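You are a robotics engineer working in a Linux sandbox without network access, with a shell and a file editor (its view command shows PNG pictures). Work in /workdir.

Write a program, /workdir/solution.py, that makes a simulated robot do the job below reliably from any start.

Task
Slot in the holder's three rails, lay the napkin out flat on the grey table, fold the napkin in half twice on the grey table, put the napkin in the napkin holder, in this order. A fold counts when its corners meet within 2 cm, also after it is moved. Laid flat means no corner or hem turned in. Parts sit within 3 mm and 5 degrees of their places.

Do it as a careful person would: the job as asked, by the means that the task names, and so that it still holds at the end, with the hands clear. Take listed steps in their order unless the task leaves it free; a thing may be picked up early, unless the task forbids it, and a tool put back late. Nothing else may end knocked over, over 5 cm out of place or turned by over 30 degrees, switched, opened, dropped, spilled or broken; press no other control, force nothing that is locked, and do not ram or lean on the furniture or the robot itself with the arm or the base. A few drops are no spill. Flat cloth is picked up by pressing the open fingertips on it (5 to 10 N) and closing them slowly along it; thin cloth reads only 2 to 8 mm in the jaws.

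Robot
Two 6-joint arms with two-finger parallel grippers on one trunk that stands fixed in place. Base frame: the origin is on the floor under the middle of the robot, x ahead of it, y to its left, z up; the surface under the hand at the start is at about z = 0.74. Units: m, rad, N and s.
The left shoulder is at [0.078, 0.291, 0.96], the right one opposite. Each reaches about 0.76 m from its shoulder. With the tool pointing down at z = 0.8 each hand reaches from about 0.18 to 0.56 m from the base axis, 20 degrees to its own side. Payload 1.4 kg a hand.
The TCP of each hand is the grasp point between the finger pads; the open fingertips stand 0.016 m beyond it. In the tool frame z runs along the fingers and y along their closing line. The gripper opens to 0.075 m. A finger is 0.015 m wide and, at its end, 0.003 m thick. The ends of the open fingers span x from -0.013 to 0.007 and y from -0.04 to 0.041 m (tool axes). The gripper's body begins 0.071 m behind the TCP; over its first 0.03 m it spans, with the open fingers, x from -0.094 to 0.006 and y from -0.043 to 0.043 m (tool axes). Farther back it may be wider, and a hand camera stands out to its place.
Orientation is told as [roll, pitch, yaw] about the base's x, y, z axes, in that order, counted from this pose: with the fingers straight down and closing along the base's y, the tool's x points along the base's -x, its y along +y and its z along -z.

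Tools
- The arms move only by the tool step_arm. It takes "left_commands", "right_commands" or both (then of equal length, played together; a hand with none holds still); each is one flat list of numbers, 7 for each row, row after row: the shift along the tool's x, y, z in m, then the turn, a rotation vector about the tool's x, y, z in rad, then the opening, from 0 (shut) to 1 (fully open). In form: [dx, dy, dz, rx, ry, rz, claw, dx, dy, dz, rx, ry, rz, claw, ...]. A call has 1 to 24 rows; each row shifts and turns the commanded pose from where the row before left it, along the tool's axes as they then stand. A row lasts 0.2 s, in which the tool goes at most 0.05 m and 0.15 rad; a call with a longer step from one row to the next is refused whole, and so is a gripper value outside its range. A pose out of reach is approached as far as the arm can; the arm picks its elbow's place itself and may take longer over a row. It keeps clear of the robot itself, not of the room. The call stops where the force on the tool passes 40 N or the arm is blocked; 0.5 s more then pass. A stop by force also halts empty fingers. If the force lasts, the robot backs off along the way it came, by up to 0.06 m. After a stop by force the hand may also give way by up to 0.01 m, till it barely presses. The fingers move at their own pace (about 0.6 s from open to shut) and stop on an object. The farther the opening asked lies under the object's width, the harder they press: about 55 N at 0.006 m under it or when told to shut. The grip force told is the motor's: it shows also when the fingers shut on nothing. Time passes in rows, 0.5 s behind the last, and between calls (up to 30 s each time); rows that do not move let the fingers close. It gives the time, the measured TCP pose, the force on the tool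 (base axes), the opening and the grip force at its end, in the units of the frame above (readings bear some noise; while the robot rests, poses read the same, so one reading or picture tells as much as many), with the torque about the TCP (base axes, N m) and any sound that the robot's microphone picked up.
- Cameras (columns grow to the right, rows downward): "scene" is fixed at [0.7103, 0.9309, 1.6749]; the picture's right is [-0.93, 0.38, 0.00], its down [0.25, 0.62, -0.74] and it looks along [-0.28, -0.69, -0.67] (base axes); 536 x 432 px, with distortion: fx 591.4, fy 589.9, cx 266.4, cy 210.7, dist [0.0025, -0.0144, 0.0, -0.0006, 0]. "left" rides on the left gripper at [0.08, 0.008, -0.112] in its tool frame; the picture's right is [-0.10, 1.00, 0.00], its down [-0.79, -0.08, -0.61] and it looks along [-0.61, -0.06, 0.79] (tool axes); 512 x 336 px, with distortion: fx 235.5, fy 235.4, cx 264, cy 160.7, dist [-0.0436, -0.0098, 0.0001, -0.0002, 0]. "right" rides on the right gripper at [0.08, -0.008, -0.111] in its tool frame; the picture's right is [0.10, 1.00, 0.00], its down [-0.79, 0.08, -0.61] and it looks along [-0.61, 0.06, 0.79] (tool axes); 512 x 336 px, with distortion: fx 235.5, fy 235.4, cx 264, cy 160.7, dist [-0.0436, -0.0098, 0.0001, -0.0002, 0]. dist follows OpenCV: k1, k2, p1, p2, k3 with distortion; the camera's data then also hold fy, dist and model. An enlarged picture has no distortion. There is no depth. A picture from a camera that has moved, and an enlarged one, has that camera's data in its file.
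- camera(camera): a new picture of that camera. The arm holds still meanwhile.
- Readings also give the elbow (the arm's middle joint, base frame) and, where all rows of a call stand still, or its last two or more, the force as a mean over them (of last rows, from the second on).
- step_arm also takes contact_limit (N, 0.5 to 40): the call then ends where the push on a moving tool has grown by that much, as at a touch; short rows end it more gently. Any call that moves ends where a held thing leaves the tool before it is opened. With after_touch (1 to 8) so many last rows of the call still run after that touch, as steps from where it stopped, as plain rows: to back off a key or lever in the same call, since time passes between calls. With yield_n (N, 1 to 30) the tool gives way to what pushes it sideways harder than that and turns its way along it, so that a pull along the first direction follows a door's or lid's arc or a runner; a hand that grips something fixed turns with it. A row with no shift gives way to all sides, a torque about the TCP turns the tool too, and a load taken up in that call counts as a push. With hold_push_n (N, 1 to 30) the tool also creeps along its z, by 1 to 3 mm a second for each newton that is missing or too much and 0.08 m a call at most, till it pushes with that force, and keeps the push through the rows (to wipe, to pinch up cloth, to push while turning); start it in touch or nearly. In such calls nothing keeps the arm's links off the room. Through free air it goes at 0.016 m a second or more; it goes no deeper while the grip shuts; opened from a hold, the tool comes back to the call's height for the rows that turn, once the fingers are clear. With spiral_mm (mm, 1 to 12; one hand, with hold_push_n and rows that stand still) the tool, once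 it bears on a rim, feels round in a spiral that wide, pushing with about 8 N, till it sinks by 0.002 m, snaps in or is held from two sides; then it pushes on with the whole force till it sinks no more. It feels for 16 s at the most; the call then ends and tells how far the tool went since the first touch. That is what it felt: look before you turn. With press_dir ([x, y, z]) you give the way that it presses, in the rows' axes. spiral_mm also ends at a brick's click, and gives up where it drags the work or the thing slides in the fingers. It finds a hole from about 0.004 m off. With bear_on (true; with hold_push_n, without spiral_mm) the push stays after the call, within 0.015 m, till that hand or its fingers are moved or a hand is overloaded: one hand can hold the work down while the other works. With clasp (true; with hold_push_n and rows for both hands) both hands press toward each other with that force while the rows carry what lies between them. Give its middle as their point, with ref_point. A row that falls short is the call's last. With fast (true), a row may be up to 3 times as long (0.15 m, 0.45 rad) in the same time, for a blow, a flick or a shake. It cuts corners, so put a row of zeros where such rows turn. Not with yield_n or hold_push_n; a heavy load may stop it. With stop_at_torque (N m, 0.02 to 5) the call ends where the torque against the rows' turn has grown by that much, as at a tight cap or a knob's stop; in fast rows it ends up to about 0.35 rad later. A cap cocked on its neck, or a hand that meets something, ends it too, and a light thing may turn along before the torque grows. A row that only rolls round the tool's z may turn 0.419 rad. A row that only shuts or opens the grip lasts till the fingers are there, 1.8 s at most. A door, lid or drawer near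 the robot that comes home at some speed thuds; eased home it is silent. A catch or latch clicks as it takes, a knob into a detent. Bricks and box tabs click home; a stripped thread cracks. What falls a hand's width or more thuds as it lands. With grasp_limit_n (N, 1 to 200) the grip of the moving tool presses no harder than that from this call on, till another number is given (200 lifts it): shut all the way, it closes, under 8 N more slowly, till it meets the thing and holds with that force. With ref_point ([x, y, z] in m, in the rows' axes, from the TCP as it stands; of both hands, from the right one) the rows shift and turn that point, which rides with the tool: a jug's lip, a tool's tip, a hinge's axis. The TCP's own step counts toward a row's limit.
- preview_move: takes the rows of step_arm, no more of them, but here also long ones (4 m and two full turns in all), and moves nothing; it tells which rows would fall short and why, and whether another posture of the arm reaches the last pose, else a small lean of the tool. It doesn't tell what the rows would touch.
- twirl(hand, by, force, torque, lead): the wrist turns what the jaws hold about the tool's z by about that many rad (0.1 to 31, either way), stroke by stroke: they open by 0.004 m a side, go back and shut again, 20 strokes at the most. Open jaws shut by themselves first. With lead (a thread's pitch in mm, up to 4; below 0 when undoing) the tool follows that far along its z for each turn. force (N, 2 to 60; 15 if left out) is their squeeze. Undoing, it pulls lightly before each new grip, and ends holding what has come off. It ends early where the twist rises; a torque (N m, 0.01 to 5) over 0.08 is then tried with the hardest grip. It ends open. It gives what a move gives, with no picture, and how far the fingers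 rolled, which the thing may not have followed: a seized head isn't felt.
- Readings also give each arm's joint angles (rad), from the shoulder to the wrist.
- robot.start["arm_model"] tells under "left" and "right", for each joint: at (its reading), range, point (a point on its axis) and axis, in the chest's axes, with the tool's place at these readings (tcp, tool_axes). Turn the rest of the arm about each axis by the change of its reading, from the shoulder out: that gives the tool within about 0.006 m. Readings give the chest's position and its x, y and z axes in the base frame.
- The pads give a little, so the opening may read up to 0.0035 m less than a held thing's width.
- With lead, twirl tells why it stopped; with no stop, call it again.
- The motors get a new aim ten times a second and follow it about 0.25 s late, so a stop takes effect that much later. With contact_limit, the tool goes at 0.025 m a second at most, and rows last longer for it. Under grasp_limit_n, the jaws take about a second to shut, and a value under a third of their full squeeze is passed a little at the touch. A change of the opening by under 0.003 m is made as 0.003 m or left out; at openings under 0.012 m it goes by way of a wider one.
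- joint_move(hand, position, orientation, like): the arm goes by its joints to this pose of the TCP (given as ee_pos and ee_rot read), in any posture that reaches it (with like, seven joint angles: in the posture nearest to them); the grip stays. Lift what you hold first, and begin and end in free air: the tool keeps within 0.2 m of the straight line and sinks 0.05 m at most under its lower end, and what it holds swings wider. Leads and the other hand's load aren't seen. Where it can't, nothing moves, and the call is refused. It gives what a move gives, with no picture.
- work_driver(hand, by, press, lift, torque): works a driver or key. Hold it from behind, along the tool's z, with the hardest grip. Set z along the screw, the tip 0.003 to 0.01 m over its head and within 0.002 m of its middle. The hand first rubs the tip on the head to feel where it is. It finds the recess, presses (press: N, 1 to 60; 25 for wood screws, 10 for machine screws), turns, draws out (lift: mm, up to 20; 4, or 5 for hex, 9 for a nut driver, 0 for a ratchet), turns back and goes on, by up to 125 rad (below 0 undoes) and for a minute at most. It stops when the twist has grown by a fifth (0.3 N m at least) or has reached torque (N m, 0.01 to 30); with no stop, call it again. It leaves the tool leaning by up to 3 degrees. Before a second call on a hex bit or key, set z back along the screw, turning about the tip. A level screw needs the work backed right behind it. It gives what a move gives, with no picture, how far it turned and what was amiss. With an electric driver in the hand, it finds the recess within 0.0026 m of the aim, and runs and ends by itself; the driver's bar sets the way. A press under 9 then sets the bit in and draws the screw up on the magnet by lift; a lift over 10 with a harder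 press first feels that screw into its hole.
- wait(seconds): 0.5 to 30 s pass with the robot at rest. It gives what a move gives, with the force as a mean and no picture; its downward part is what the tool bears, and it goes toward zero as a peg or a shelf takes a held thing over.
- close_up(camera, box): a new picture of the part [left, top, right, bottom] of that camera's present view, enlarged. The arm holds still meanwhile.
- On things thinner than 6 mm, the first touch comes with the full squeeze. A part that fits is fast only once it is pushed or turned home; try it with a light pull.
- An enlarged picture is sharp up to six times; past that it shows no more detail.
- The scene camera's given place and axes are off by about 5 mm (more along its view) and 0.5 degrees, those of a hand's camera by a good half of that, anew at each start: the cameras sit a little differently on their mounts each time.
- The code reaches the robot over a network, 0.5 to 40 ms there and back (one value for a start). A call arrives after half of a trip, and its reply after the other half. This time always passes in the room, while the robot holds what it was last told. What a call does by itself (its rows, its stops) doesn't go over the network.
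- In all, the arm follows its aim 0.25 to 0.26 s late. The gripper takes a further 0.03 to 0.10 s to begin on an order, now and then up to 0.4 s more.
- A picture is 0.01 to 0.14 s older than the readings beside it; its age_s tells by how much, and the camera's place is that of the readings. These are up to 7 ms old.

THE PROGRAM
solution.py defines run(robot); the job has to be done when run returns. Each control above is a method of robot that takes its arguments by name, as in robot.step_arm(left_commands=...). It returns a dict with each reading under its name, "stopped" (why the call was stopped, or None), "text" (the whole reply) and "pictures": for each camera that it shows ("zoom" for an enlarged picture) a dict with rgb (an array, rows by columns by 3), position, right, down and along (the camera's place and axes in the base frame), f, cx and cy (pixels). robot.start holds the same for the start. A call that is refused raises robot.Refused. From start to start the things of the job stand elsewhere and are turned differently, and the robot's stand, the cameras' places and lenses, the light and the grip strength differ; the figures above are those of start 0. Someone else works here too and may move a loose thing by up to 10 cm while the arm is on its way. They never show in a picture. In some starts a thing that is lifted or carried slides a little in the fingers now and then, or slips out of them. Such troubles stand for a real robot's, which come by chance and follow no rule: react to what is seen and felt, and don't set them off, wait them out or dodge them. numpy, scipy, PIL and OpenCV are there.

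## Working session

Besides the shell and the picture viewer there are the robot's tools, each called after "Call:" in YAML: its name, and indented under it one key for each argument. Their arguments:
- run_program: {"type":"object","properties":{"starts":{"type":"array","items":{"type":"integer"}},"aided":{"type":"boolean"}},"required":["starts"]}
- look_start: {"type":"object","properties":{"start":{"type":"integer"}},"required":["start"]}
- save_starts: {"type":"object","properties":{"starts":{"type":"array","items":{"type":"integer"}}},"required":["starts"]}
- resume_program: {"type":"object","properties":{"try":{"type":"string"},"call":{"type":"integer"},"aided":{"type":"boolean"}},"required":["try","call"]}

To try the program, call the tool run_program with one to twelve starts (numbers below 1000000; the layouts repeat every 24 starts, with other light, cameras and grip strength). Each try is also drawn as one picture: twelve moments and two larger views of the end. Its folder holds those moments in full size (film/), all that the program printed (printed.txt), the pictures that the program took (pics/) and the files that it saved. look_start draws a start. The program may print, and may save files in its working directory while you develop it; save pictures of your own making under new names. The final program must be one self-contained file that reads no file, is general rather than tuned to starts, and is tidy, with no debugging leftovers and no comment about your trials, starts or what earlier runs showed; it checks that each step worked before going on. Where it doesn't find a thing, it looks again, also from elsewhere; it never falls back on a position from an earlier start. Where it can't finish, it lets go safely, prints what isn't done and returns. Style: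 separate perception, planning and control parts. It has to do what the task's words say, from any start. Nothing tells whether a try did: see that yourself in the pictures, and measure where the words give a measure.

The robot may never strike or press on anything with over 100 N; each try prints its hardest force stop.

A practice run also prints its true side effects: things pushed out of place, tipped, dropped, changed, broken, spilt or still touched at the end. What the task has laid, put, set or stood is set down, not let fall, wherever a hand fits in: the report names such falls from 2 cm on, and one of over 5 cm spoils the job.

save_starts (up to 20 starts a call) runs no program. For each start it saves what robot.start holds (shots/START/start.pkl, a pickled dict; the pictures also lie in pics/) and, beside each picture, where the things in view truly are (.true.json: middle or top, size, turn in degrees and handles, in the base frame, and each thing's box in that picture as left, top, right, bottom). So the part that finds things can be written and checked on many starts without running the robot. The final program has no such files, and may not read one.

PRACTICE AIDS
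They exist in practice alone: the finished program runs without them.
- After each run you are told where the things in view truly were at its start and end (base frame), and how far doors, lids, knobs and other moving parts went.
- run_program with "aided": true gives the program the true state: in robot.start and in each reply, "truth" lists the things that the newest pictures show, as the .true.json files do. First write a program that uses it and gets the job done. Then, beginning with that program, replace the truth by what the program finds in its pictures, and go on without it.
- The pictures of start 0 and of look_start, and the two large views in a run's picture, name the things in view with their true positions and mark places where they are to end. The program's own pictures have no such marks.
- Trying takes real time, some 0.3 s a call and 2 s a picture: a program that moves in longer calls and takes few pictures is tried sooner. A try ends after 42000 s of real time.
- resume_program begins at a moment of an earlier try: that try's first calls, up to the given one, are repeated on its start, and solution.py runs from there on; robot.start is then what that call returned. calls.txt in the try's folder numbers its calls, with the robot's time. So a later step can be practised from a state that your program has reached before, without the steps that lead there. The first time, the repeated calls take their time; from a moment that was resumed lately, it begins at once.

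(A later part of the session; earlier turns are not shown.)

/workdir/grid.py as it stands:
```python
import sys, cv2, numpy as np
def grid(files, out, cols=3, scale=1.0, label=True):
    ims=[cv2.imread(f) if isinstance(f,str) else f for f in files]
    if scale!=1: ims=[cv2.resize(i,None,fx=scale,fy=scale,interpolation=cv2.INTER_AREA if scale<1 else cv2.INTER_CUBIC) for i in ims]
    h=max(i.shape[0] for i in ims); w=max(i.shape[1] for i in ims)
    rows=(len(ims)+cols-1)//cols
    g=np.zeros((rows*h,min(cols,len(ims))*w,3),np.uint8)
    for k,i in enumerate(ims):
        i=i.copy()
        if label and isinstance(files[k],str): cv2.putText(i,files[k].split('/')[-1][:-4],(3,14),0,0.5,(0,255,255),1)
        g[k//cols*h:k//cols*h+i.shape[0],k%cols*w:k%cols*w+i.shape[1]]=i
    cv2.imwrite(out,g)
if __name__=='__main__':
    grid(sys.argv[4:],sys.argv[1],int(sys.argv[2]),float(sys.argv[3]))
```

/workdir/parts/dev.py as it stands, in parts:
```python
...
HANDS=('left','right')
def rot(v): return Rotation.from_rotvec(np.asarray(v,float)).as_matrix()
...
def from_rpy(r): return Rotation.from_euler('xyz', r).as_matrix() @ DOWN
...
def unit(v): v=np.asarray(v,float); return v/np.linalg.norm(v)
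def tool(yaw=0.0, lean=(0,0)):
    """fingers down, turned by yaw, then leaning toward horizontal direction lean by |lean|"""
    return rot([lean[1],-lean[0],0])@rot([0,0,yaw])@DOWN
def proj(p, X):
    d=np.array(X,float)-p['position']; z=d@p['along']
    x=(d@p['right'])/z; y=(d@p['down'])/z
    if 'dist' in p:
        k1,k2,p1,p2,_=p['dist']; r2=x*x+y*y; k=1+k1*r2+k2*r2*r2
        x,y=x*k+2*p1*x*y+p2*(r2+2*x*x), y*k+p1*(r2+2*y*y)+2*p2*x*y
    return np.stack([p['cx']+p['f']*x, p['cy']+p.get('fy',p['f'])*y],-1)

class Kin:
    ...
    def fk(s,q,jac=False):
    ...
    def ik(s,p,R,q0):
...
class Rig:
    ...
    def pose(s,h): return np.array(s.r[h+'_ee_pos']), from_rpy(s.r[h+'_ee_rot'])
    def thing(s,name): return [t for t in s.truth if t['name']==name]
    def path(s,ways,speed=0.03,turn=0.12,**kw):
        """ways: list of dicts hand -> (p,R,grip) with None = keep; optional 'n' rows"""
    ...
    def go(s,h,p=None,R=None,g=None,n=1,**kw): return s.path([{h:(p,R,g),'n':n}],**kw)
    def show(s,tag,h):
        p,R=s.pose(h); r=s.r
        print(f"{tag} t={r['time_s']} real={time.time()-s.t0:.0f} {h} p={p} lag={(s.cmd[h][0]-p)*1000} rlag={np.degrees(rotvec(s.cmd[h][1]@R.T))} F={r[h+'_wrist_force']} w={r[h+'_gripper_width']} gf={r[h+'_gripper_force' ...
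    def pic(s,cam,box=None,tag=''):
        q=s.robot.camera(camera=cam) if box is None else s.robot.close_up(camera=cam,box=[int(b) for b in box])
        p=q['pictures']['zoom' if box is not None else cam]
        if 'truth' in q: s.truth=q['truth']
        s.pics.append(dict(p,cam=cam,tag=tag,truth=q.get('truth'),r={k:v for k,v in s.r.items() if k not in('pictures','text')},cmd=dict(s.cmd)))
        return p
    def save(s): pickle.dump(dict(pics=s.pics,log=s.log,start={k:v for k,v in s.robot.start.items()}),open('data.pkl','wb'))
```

View /workdir/view/a.png

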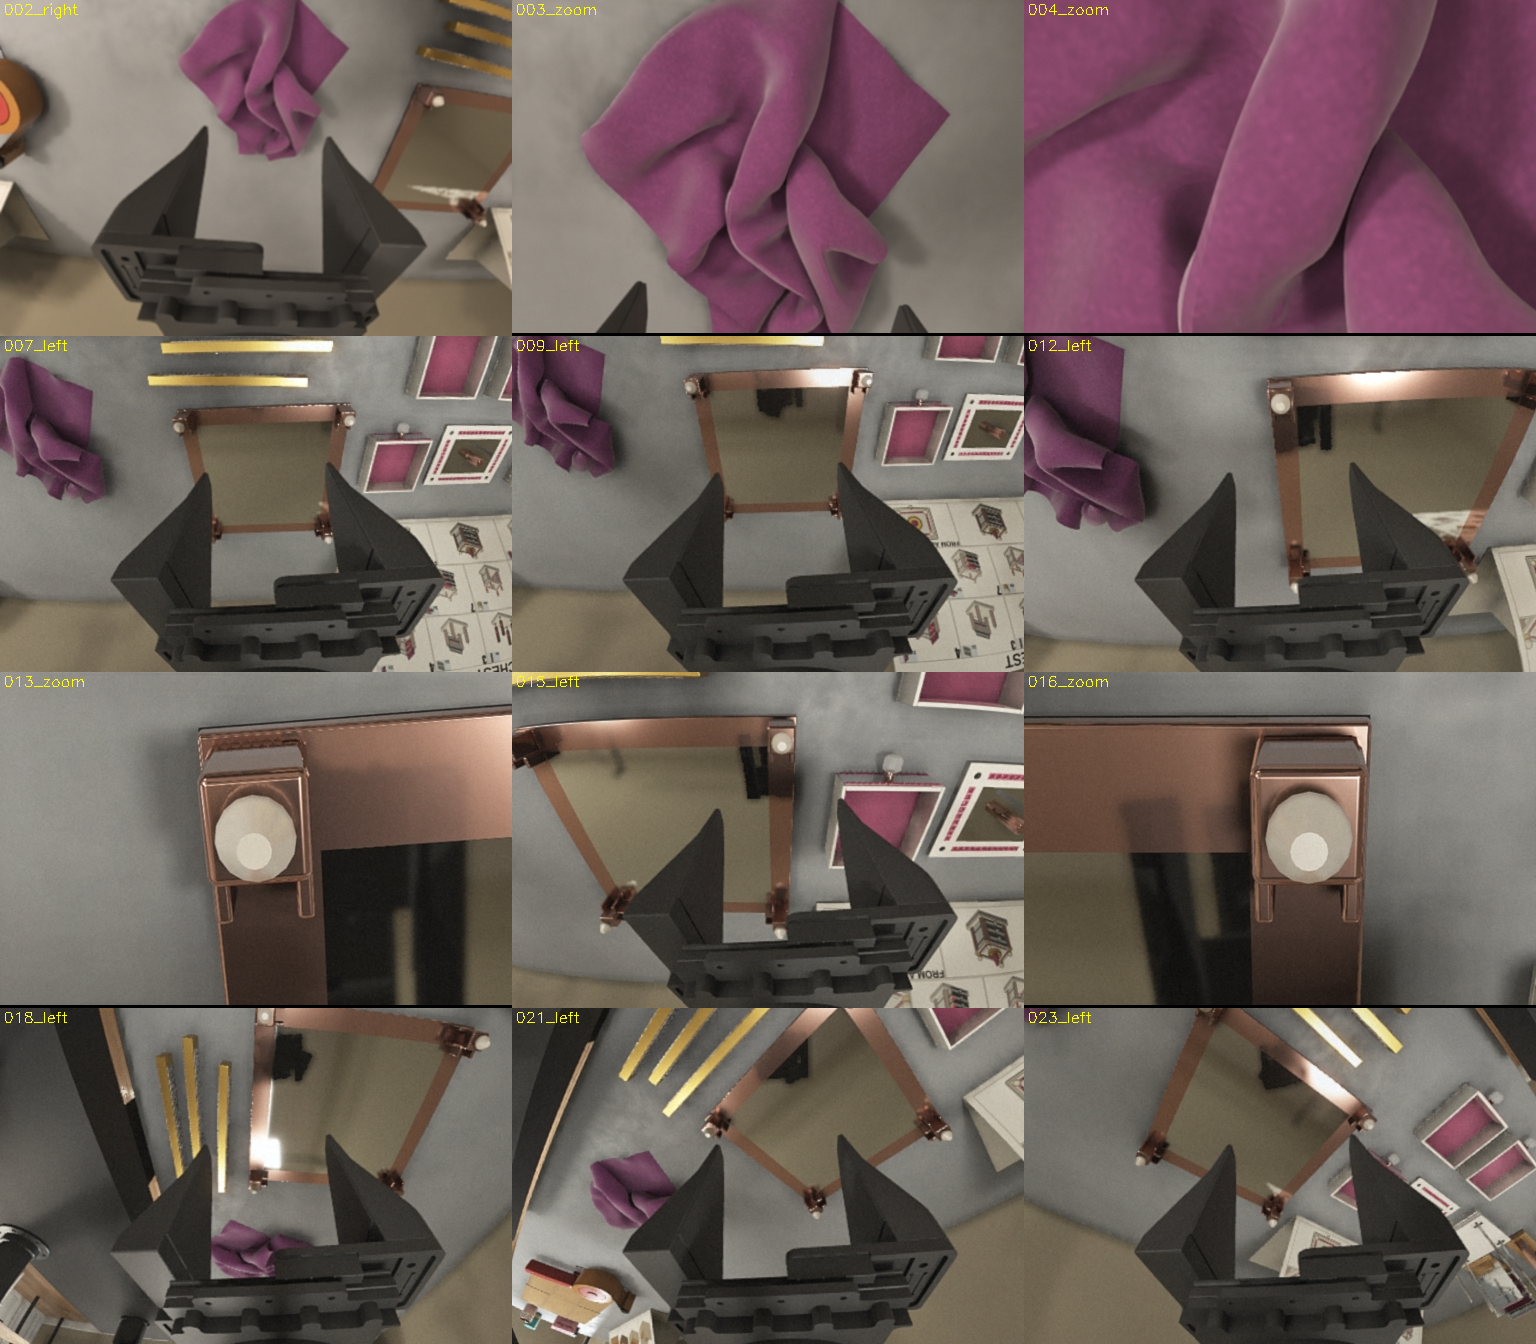

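```bash
cd /workdir; cat > an1.py <<'EOF'
import sys; sys.path.insert(0,'parts')
from dev import *
import glob
X=[];Y=[]
for f in sorted(glob.glob('runs/006*/data.pkl')):
    d=pickle.load(open(f,'rb')); st=d['start']
    K={h:Kin(st['arm_model'][h],np.array(st['chest position'])) for h in HANDS}
    if 'start7' in f:
        for h in HANDS:
            q=np.array([0,0,0,np.pi/2,np.pi/2,np.pi/2,0]); p,R,J=K[h].fk(q,True); print(h,p,R,J,sep='\n')
    for i,l in enumerate(d['log']):
        h='left'; r=l['r']; q=np.array(r[h+'_joint angles']); p,R,J=K[h].fk(q,True)
        pm,Rm=np.array(r[h+'_ee_pos']),from_rpy(r[h+'_ee_rot'])
        tau=J.T@np.r_[r[h+'_wrist_force'],r[h+'_torque']]
        qc,e=K[h].ik(*l['cmd'][h],q)
        if 'start7' in f: print(i,'fkerr',(p-pm)*1000,'dq',((qc-q)*1000)[K[h].j].round(0),'tau',tau.round(2))
        if i<3 or ('start7' in f and i<12): X.append((qc-q)[K[h].j]); Y.append(tau)
X=np.array(X);Y=np.array(Y)
print((X*Y).sum(0)/(X*X).sum(0))
EOF
python3 an1.py
```

```text
left
[0.281  0.3002 1.0437]
[[-1.      0.      0.0001]
 [ 0.      1.      0.0001]
 [-0.0001  0.0001 -1.    ]]
[[ 0.0001  0.0837 -0.1803 -0.2403  0.     -0.    ]
 [-0.221  -0.      0.      0.      0.1663 -0.044 ]
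 [ 0.     -0.201  -0.201   0.044   0.     -0.    ]
 [ 0.      0.      0.      0.      1.     -0.0001]
 [ 0.      1.      1.      1.     -0.     -0.0001]
 [-1.      0.      0.      0.      0.0001  1.    ]]
right
[ 0.281  -0.2999  1.0436]
[[-1.      0.0001 -0.0001]
 [ 0.0001  1.     -0.    ]
 [ 0.0001 -0.     -1.    ]]
[[-0.      0.0836 -0.1804 -0.2403 -0.      0.    ]
 [ 0.221  -0.      0.      0.     -0.1663  0.0441]
 [ 0.     -0.2009 -0.201   0.0441  0.      0.    ]
 [ 0.      0.      0.      0.     -1.     -0.0001]
 [ 0.      1.      1.      1.      0.      0.    ]
 [ 1.      0.     -0.     -0.      0.0002 -1.    ]]
0 fkerr [-0.0016  0.3191 -0.2836] dq [  6. -11.  16.   6.  -9.  22.] tau [-0.19 -0.48 -1.05 -0.42  0.23 -0.09]
1 fkerr [0.3487 0.3205 0.0906] dq [  6. -11.  16.   4.  -9.  11.] tau [-0.29 -0.33 -0.78 -0.32  0.24 -0.09]
2 fkerr [0.1709 0.4063 0.1129] dq [ -3.  13. -15.   1. -10. -16.] tau [ 0.28  0.44  1.34  0.75 -0.13  0.04]
3 fkerr [-0.1299  0.1094  0.2768] dq [ -1.  21. -22.  59. -16. -19.] tau [0.07 0.42 0.93 0.5  0.04 0.03]
4 fkerr [-0.148   0.452  -0.6305] dq [  5.  13.   8. -28.  12.  26.] tau [ 0.03 -0.38  0.03  0.31 -0.07 -0.05]
5 fkerr [-0.3539  0.1177 -0.3878] dq [  3. -21.   6.  -7.   2. -34.] tau [-0.14 -0.56 -1.81 -1.21 -0.01  0.04]
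6 fkerr [-0.1602  0.4545 -0.0671] dq [  3. -18. -13.  13.   4. -40.] tau [-0.09  0.61  0.46 -0.17 -0.11  0.03]
7 fkerr [-0.0926 -0.0835 -0.3111] dq [  3.  16. -18.  15.   5.  38.] tau [-0.31  0.64  1.92  1.2   0.09 -0.  ]
8 fkerr [-0.2407  0.1516  0.0262] dq [ -6. -20.  16.  -6.   5.  22.] tau [-0.02 -0.39 -1.37 -0.95 -0.16  0.09]
9 fkerr [-0.0044 -0.2803 -0.5757] dq [  4. -18.  12.  -7.   7.  44.] tau [-0.21 -0.71 -1.93 -1.17 -0.07  0.12]
10 fkerr [ 0.4585  0.1658 -0.0826] dq [  2. -11.  15.   0.   5. -41.] tau [-0.07 -0.24 -1.   -0.66  0.    0.07]
11 fkerr [-0.0437  0.323  -0.0855] dq [  2.  -6.  13. -34.  22.  31.] tau [ 0.04 -0.12 -0.5  -0.21 -0.03 -0.02]
12 fkerr [0.0391 0.1437 0.1446] dq [-596. -113.  183. -125. -238. -567.] tau [ 0.27 -0.27 -1.02 -0.36 -0.27  0.12]
13 fkerr [-0.0432  0.5722 -0.0767] dq [-113. -205.  314. -156.   -5.  -99.] tau [-0.56  0.61  1.65  1.03  0.21 -0.22]
14 fkerr [-0.2203  0.2474 -0.4987] dq [-150.  -58.  239. -136.  -39. -180.] tau [-0.12  0.75  1.61  1.24  0.02 -0.03]
15 fkerr [-0.0519  0.0079  0.0944] dq [-150.  -48.  213. -203.  -44. -183.] tau [ 0.46 -0.79 -1.77 -1.21 -0.11 -0.17]
16 fkerr [0.7649 0.314  0.4995] dq [-148.  -48.  208. -183.  -42. -152.] tau [ 0.84 -0.35 -1.58 -1.22 -0.27 -0.14]
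[-26.7437  20.0431 -70.6907  15.9966  -1.992   -1.0011]
```

```bash
cd /workdir; cat > crop.py <<'EOF'
import sys,cv2,numpy as np
def crop(f,x0,y0,x1,y1,s,step=10):
    im=cv2.imread(f) if isinstance(f,str) else f
    c=cv2.resize(im[y0:y1,x0:x1],None,fx=s,fy=s,interpolation=cv2.INTER_CUBIC)
    c=np.clip(255*(c/255.)**0.7,0,255).astype(np.uint8)
    for x in range(-(-x0//step)*step,x1,step):
        u=int((x-x0+.5)*s); cv2.line(c,(u,0),(u,6),(0,255,0),1)
        if x%(2*step)==0: cv2.putText(c,str(x),(u-10,18),0,0.35,(0,255,0),1)
        for y in range(-(-y0//step)*step,y1,step): c[int((y-y0+.5)*s),u]=(0,255,0)
    for y in range(-(-y0//step)*step,y1,step):
        v=int((y-y0+.5)*s); cv2.line(c,(0,v),(6,v),(0,255,0),1)
        if y%(2*step)==0: cv2.putText(c,str(y),(8,v+4),0,0.35,(0,255,0),1)
    return c
EOF
python3 -c "
from crop import *; from grid import grid
a=crop('runs/006_start7/pics/016_zoom.png',200,30,370,270,3)
b=crop('runs/003_start12/pics/001_zoom.png',170,130,340,330,3)
c=crop('runs/003_start18/pics/001_zoom.png',200,150,370,350,3)
grid([a,b,c],'view/a.png',3)
"; cat runs/006_start7/pics/016_zoom.json runs/003_start12/pics/001_zoom.json runs/003_start18/pics/001_zoom.json
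```

```text
{"position": [0.2789, 0.325, 0.9495], "right": [0.0651, 0.9978, -0.0039], "down": [0.8021, -0.05, 0.5951], "along": [0.5936, -0.0419, -0.8037], "f": 976.8, "cx": 259.9, "cy": 539.6, "age_s": 0.054}{"position": [0.6315, -0.611, 1.3954], "right": [0.9271, 0.3748, 0.0], "down": [0.2436, -0.6025, -0.76], "along": [-0.2849, 0.7046, -0.6499], "f": 2783.5, "cx": 8.2, "cy": 286.6, "age_s": 0.036}{"position": [0.7674, -0.253, 1.6313], "right": [0.556, 0.8312, 0.0], "down": [0.7168, -0.4794, -0.5063], "along": [-0.4209, 0.2815, -0.8623], "f": 2545.8, "cx": 14.1, "cy": 143.4, "age_s": 0.109}
```

View /workdir/view/a.png

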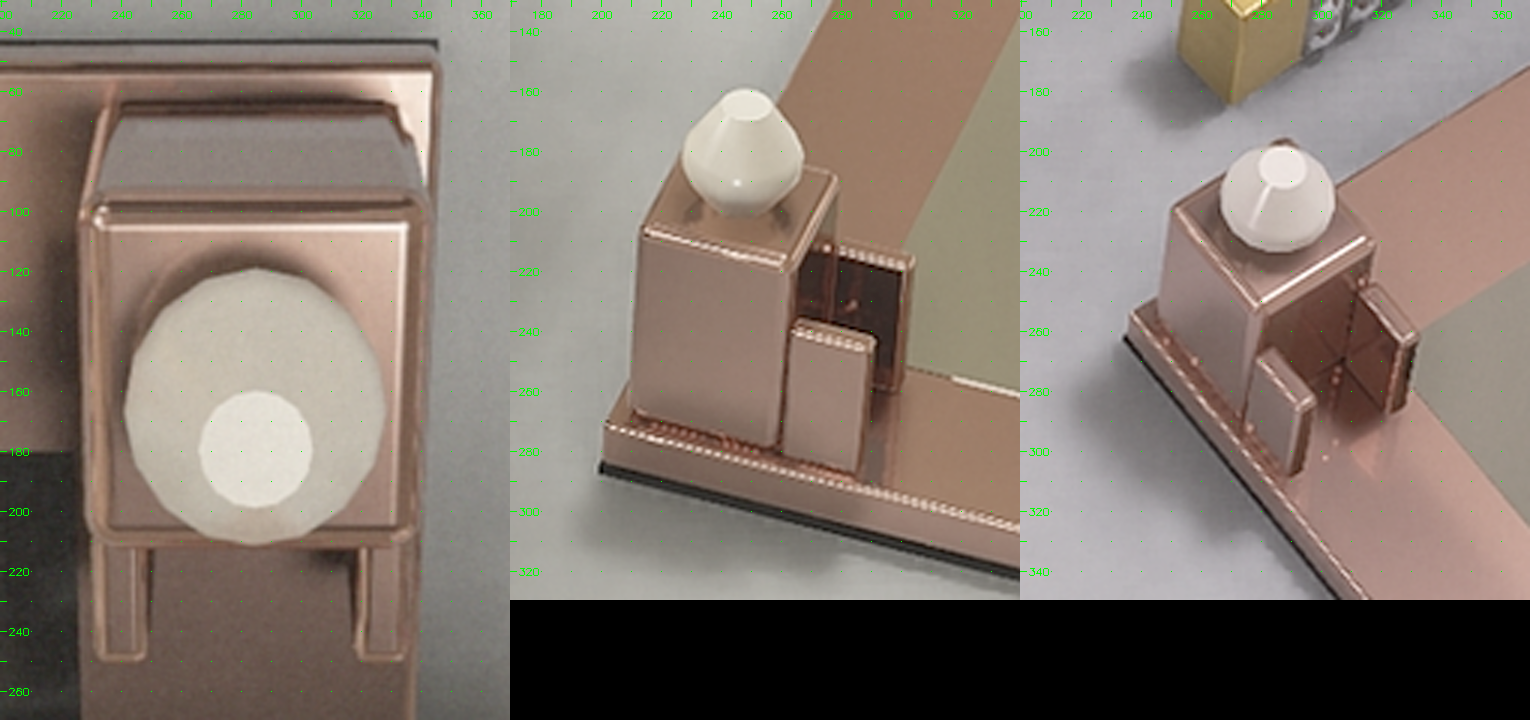

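```bash
cd /workdir; cat > an2.py <<'EOF'
import sys; sys.path.insert(0,'parts')
from dev import *
from crop import *; from grid import grid
from scipy.optimize import least_squares
def load(f):
    p=json.load(open(f+'.json')); return {k:np.array(v) if isinstance(v,list) else v for k,v in p.items()}
def box(lo,hi):
    c=np.array([[x,y,z] for x in (lo[0],hi[0]) for y in (lo[1],hi[1]) for z in (lo[2],hi[2])])
    return [(c[i],c[j]) for i in range(8) for j in range(i) if bin(i^j).count('1')==1]
def model(sx,sy,g=0.0065):
    cx,cy=sx*0.115,sy*0.115
    E=box([cx-.01,cy-.01,.008],[cx+.01,cy+.01,.038])+box([-.127,-.127,0],[.127,.127,.008])+box([-.104,-.104,.008],[.104,.104,.008])
    for s in (-1,1): E+=box([sx*.105,cy+s*g,.008],[sx*.095,cy+s*(g+.003),.028])
    for z,r in ((.044,.007),(.052,.003)):
        a=np.linspace(0,2*np.pi,17); P=np.c_[cx+r*np.cos(a),cy+r*np.sin(a),a*0+z]; E+=list(zip(P[:-1],P[1:]))
    return E
def draw(f,H,E,anch,x0,y0,x1,y1,s=3,full=False):
    p=load(f)
    def cam(v):
        q=dict(p); R=rot(v[3:]) if full else np.eye(3)
        for k in('right','down','along'): q[k]=R@p[k]
        q['position']=p['position']+v[:3]; return q
    v=least_squares(lambda v: np.r_[np.concatenate([proj(cam(v),H+X)-u for X,u in anch]),v*(10 if full else 100)],np.zeros(6)).x
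    print(v); q=cam(v)
    c=crop(f+'.png',x0,y0,x1,y1,s,step=1000)
    for a,b in E:
        P=proj(q,H+np.linspace(a,b,30)); P=((P-[x0,y0]+.5)*s*16).astype(np.int32)
        cv2.polylines(c,[P],False,(255,255,0),1,cv2.LINE_AA,4)
    return c
a=draw('runs/006_start7/pics/016_zoom',np.array([.44,.205,.74]),model(-1,1),[([-.115,.115,.052],[285,179]),([-.127,.127,0],[346,42]),([-.127,.127,.008],[347,51]),([-.104,.104,.008],[226,180]),([-.125,.105,.038],[226,95])],200,30,370,270,full=True)
b=draw('runs/003_start12/pics/001_zoom',np.array([.54,.255,.74]),model(-1,-1),[([-.115,-.115,.052],[248.5,164]),([-.127,-.127,0],[199.5,287.5])],170,130,340,330)
c=draw('runs/003_start18/pics/001_zoom',np.array([.54,.205,.74]),model(-1,-1),[([-.115,-.115,.052],[287,205]),([-.127,-.127,0],[234,264])],200,150,370,350)
R=rot([0,0,np.radians(-90)]); E=[(R@u,R@v) for u,v in box([-.104,-.006,0],[.104,.006,.024])]
d=draw('runs/003_start12/pics/001_zoom',np.array([.351,.216,.74]),E,[(R@[.104,-.006,.024],[10,221])],0,130,170,300)
R=rot([0,0,np.radians(-87)]); E=[(R@u,R@v) for u,v in box([-.104,-.006,0],[.104,.006,.024])]
e=draw('runs/003_start18/pics/001_zoom',np.array([.381,.214,.74]),E,[(R@[.104,.006,0],[271,185])],220,40,390,210)
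grid([a,b,c,d,e],'view/a.png',3)
EOF
python3 an2.py
```

```text
[ 0.0056 -0.0078 -0.0001 -0.0014  0.033   0.0575]
[ 0.0056 -0.0009  0.0035  0.      0.      0.    ]
[-0.0125 -0.0019  0.0012  0.      0.      0.    ]
[0.0039 0.0029 0.0015 0.     0.     0.    ]
[-0.0122 -0.0039  0.0033  0.      0.      0.    ]
```

View /workdir/view/a.png

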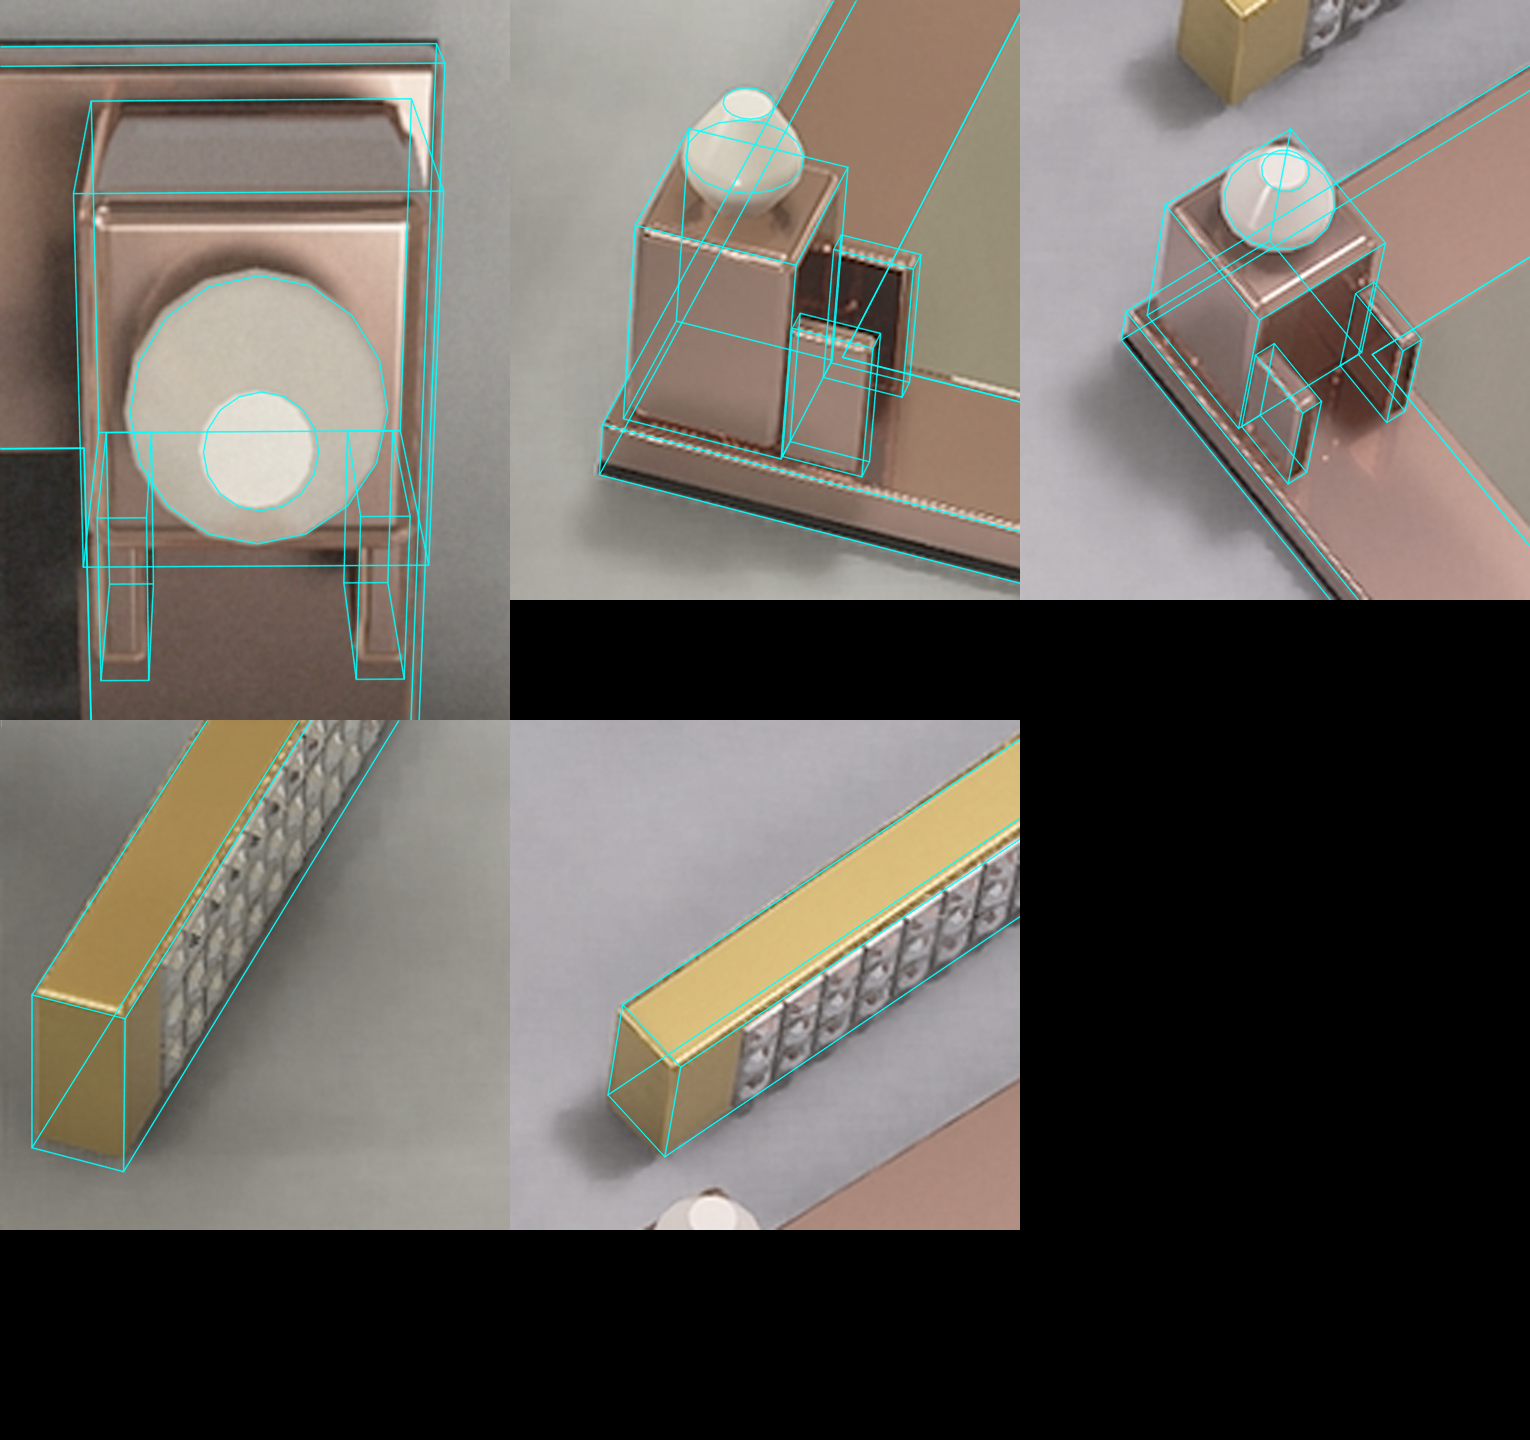

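```bash
cd /workdir
python3 - <<'EOF'
import pickle,glob
d=pickle.load(open('runs/006_start7/data.pkl','rb'))
for l in d['log'][:12]: print(l['r']['left_wrist_force'],l['r']['left_torque'])
EOF
cat parts/dev.py > solution.py; cat >> solution.py <<'EOF'
def run(robot):
    sys.stdout=open('log.txt','w',buffering=1)
    g=Rig(robot); k=int(os.getcwd().split('start')[-1])
    n=g.thing('napkin')[0]; C=np.array(n['own_corners']); c=C[3]; N=np.array(n['centre'])
    d=unit((N-c)[:2]); op,ins=[(0.6,0.03),(0.8,0.04),(0.45,0.025),(1.0,0.05)][k%4]
    yaw=np.arctan2(d[1],d[0]); h='right' if c[1]<0.0 else 'left'
    head=np.arctan2(c[1]-(0.3 if h=='left' else -0.3),c[0]-0.06)
    if abs(yaw-head)>1.9: yaw+=np.pi*np.sign(head-yaw)
    o='left' if h=='right' else 'right'; s=1 if o=='left' else -1
    P=np.r_[c[:2]+ins*d,0.74+0.016+0.015]
    g.path([{o:([0.25,s*0.38,0.98],tool(-s*0.9,(0,-s*0.5))),h:(P+[0,0,0.1],tool(yaw),op)}],speed=0.04,turn=0.15)
    g.go(h,P,speed=0.02); g.show('hover',h); g.pic(h)
    g.path([{h:(None,None,op),'n':6}],hold_push_n=7); g.show('press',h); print(g.r['text']); g.pic(h)
    g.path([{h:(None,None,op*(1-i/8))} for i in range(1,9)]+[{h:(None,None,0),'n':2}],hold_push_n=7); g.show('shut',h); g.pic(h); print(g.thing('napkin'))
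    g.cmd[h]=g.pose(h)
    g.go(h,g.cmd[h][0]+[0,0,0.05],speed=0.01); g.show('up',h); g.pic(h); print(g.thing('napkin'))
    g.go(h,[0.42,-0.12,0.98],tool(head,np.array([np.cos(head),np.sin(head)])*0.4),speed=0.025); g.show('up',h)
    g.go(h,[0.42,-0.08,1.24],tool(head,np.array([np.cos(head),np.sin(head)])*1.2),speed=0.025); g.show('up',h)
    g.r=robot.wait(seconds=1);g.show('up',h)
    g.pic('scene'); g.pic(o); g.pic(h);print(g.thing('napkin'))
    g.save()
EOF
```

```text
[2.2, 0.3, 2.5] [0.05, -0.08, -0.07]
[2.0, 0.8, 1.8] [0.01, -0.03, -0.05]
[-3.8, 0.1, -2.3] [0.02, -0.04, 0.05]
[-2.7, 0.5, -2.0] [0.04, -0.06, 0.05]
[-0.7, 0.5, 1.5] [-0.02, 0.06, -0.03]
[5.1, 0.6, -0.2] [-0.06, 0.02, 0.06]
[0.3, 0.1, -2.6] [-0.05, -0.04, 0.05]
[-4.8, 2.9, -2.3] [-0.05, -0.03, -0.05]
[3.9, -1.1, 1.2] [-0.08, 0.0, -0.05]
[4.8, -1.4, 2.4] [0.01, 0.05, -0.1]
[2.3, -0.9, 1.7] [-0.06, 0.01, 0.01]
[0.8, -0.5, 1.2] [-0.01, 0.08, -0.05]
```

Call:
run_program:
  starts: [12,13,18,19]
  aided: true

```text
start 12: the program ran to its end; ended at 27 s after 15 calls; force stops 0; side effects: napkin is still touched; picture: runs/007_start12/film.png
truly, at the start (base frame, m): rhinestone rail middle [0.295, 0.217, 0.752], turned -94.0 degrees; rhinestone rail middle [0.351, 0.216, 0.752], turned -90.0 degrees; rhinestone rail middle [0.256, 0.222, 0.752], turned 88.0 degrees; napkin middle [0.469, -0.187, 0.756], its own corners [[0.496, -0.141, 0.741], [0.572, -0.163, 0.755], [0.533, -0.271, 0.741], [0.351, -0.172, 0.741]], 31% lying open; grey table top [0.595, -0.02, 0.74], turned -90.0 degrees; napkin holder top [0.54, 0.255, 0.748], turned -90.0 degrees; napkin holder middle [0.54, 0.255, 0.766], turned -90.0 degrees; little drawer middle [0.344, 0.505, 0.755], turned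 -90.0 degrees; little drawer middle [0.499, 0.465, 0.755], turned -90.0 degrees; little drawer middle [0.344, 0.63, 0.755], turned -90.0 degrees
truly, at the end (base frame, m): rhinestone rail middle [0.295, 0.217, 0.752], turned -94.0 degrees; rhinestone rail middle [0.351, 0.216, 0.752], turned -90.0 degrees; rhinestone rail middle [0.256, 0.222, 0.752], turned 88.0 degrees; napkin middle [0.438, -0.068, 1.044], its own corners [[0.418, -0.032, 0.996], [0.47, -0.11, 0.842], [0.461, -0.084, 0.922], [0.41, -0.06, 1.151]], 14% lying open; grey table top [0.595, -0.02, 0.74], turned -90.0 degrees; napkin holder top [0.54, 0.255, 0.748], turned -90.0 degrees; little drawer middle [0.344, 0.505, 0.755], turned -90.0 degrees; little drawer middle [0.499, 0.465, 0.755], turned -90.0 degrees; little drawer middle [0.344, 0.63, 0.755], turned -90.0 degrees; napkin holder middle [0.54, 0.255, 0.766], turned -90.0 degrees; chest top middle [0.505, 0.608, 0.755], turned -90.0 degrees

start 13: the program ran to its end; ended at 18 s after 15 calls; force stops 0; side effects: napkin is still touched; picture: runs/007_start13/film.png
truly, at the start (base frame, m): rhinestone rail middle [0.24, 0.177, 0.752], turned -90.0 degrees; rhinestone rail middle [0.28, 0.152, 0.752], turned -97.0 degrees; rhinestone rail middle [0.328, 0.134, 0.752], turned -90.0 degrees; napkin middle [0.487, -0.246, 0.756], its own corners [[0.535, -0.216, 0.741], [0.566, -0.258, 0.759], [0.491, -0.382, 0.741], [0.373, -0.174, 0.741]], 33% lying open; grey table top [0.545, -0.12, 0.74], turned -90.0 degrees; napkin holder top [0.49, 0.155, 0.748], turned -90.0 degrees; napkin holder middle [0.49, 0.155, 0.766], turned -90.0 degrees; little drawer middle [0.294, 0.405, 0.755], turned -90.0 degrees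; little drawer middle [0.449, 0.365, 0.755], turned -90.0 degrees
truly, at the end (base frame, m): rhinestone rail middle [0.24, 0.177, 0.752], turned -90.0 degrees; rhinestone rail middle [0.28, 0.152, 0.752], turned -97.0 degrees; rhinestone rail middle [0.328, 0.134, 0.752], turned -90.0 degrees; napkin middle [0.468, -0.073, 1.06], its own corners [[0.453, -0.058, 1.0], [0.518, -0.071, 0.869], [0.444, -0.066, 0.932], [0.448, -0.078, 1.145]], 14% lying open; grey table top [0.545, -0.12, 0.74], turned -90.0 degrees; napkin holder top [0.49, 0.155, 0.748], turned -90.0 degrees; little drawer middle [0.294, 0.405, 0.755], turned -90.0 degrees; little drawer middle [0.294, 0.53, 0.755], turned -90.0 degrees; little drawer middle [0.449, 0.365, 0.755], turned -90.0 degrees; chest top middle [0.455, 0.508, 0.755], turned -90.0 degrees; napkin holder middle [0.49, 0.155, 0.766], turned -90.0 degrees; chest base middle [0.445, 0.68, 0.812], turned -90.0 degrees

start 18: the program ran to its end; ended at 18 s after 15 calls; force stops 0; side effects: napkin is still touched; picture: runs/007_start18/film.png
truly, at the start (base frame, m): rhinestone rail middle [0.264, 0.147, 0.752], turned 85.0 degrees; rhinestone rail middle [0.327, 0.24, 0.752], turned 79.0 degrees; rhinestone rail middle [0.381, 0.214, 0.752], turned -87.0 degrees; napkin middle [0.459, -0.144, 0.755], its own corners [[0.508, -0.11, 0.741], [0.546, -0.179, 0.751], [0.445, -0.303, 0.741], [0.383, -0.04, 0.741]], 37% lying open; grey table top [0.595, -0.07, 0.74], turned -90.0 degrees; napkin holder top [0.54, 0.205, 0.748], turned -90.0 degrees; napkin holder middle [0.54, 0.205, 0.766], turned -90.0 degrees; little drawer middle [0.344, 0.455, 0.755], turned -90.0 degrees; little drawer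 middle [0.499, 0.415, 0.755], turned -90.0 degrees
truly, at the end (base frame, m): rhinestone rail middle [0.264, 0.147, 0.752], turned 85.0 degrees; rhinestone rail middle [0.327, 0.24, 0.752], turned 79.0 degrees; rhinestone rail middle [0.381, 0.214, 0.752], turned -87.0 degrees; napkin middle [0.456, -0.057, 1.087], its own corners [[0.412, -0.024, 1.072], [0.492, -0.04, 0.908], [0.422, -0.042, 0.929], [0.443, -0.02, 1.138]], 12% lying open; grey table top [0.595, -0.07, 0.74], turned -90.0 degrees; napkin holder top [0.54, 0.205, 0.748], turned -90.0 degrees; little drawer middle [0.344, 0.455, 0.755], turned -90.0 degrees; little drawer middle [0.344, 0.58, 0.755], turned -90.0 degrees; little drawer middle [0.499, 0.415, 0.755], turned -90.0 degrees; chest top middle [0.505, 0.558, 0.755], turned -90.0 degrees; napkin holder middle [0.54, 0.205, 0.766], turned -90.0 degrees

start 19: the program ran to its end; ended at 23 s after 15 calls; force stops 0; side effects: napkin is still touched; picture: runs/007_start19/film.png
truly, at the start (base frame, m): rhinestone rail middle [0.218, 0.221, 0.752], turned -90.0 degrees; rhinestone rail middle [0.263, 0.183, 0.752], turned -82.0 degrees; rhinestone rail middle [0.334, 0.199, 0.752], turned -92.0 degrees; napkin middle [0.451, -0.138, 0.757], its own corners [[0.485, -0.12, 0.741], [0.543, -0.17, 0.75], [0.474, -0.262, 0.741], [0.365, -0.045, 0.741]], 33% lying open; grey table top [0.545, -0.07, 0.74], turned -90.0 degrees; napkin holder top [0.49, 0.205, 0.748], turned -90.0 degrees; little drawer middle [0.294, 0.58, 0.755], turned -90.0 degrees; little drawer middle [0.294, 0.455, 0.755], turned -90.0 degrees; chest top middle [0.455, 0.558, 0.755], turned -90.0 degrees; little drawer middle [0.449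, 0.415, 0.755], turned -90.0 degrees; chest base middle [0.445, 0.73, 0.812], turned -90.0 degrees; pearl cap middle [0.305, 0.83, 0.753], turned -90.0 degrees; grooved post middle [0.375, 0.855, 0.807], turned -90.0 degrees; pearl cap middle [0.255, 0.83, 0.753], turned -90.0 degrees; pearl cap middle [0.305, 0.88, 0.753], turned -90.0 degrees; chest leaflet middle [0.694, 0.58, 0.873], turned -90.0 degrees
truly, at the end (base frame, m): rhinestone rail middle [0.218, 0.221, 0.752], turned -90.0 degrees; rhinestone rail middle [0.263, 0.183, 0.752], turned -82.0 degrees; rhinestone rail middle [0.334, 0.199, 0.752], turned -92.0 degrees; napkin middle [0.442, -0.068, 1.174], its own corners [[0.399, -0.059, 1.116], [0.454, -0.053, 1.023], [0.456, -0.124, 1.046], [0.414, -0.086, 1.152]], 11% lying open; grey table top [0.545, -0.07, 0.74], turned -90.0 degrees; napkin holder top [0.49, 0.205, 0.748], turned -90.0 degrees; little drawer middle [0.294, 0.455, 0.755], turned -90.0 degrees; little drawer middle [0.294, 0.58, 0.755], turned -90.0 degrees; little drawer middle [0.449, 0.415, 0.755], turned -90.0 degrees; chest top middle [0.455, 0.558, 0.755], turned -90.0 degrees; napkin holder middle [0.49, 0.205, 0.766], turned -90.0 degrees; chest base middle [0.445, 0.73, 0.812], turned -90.0 degrees
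```

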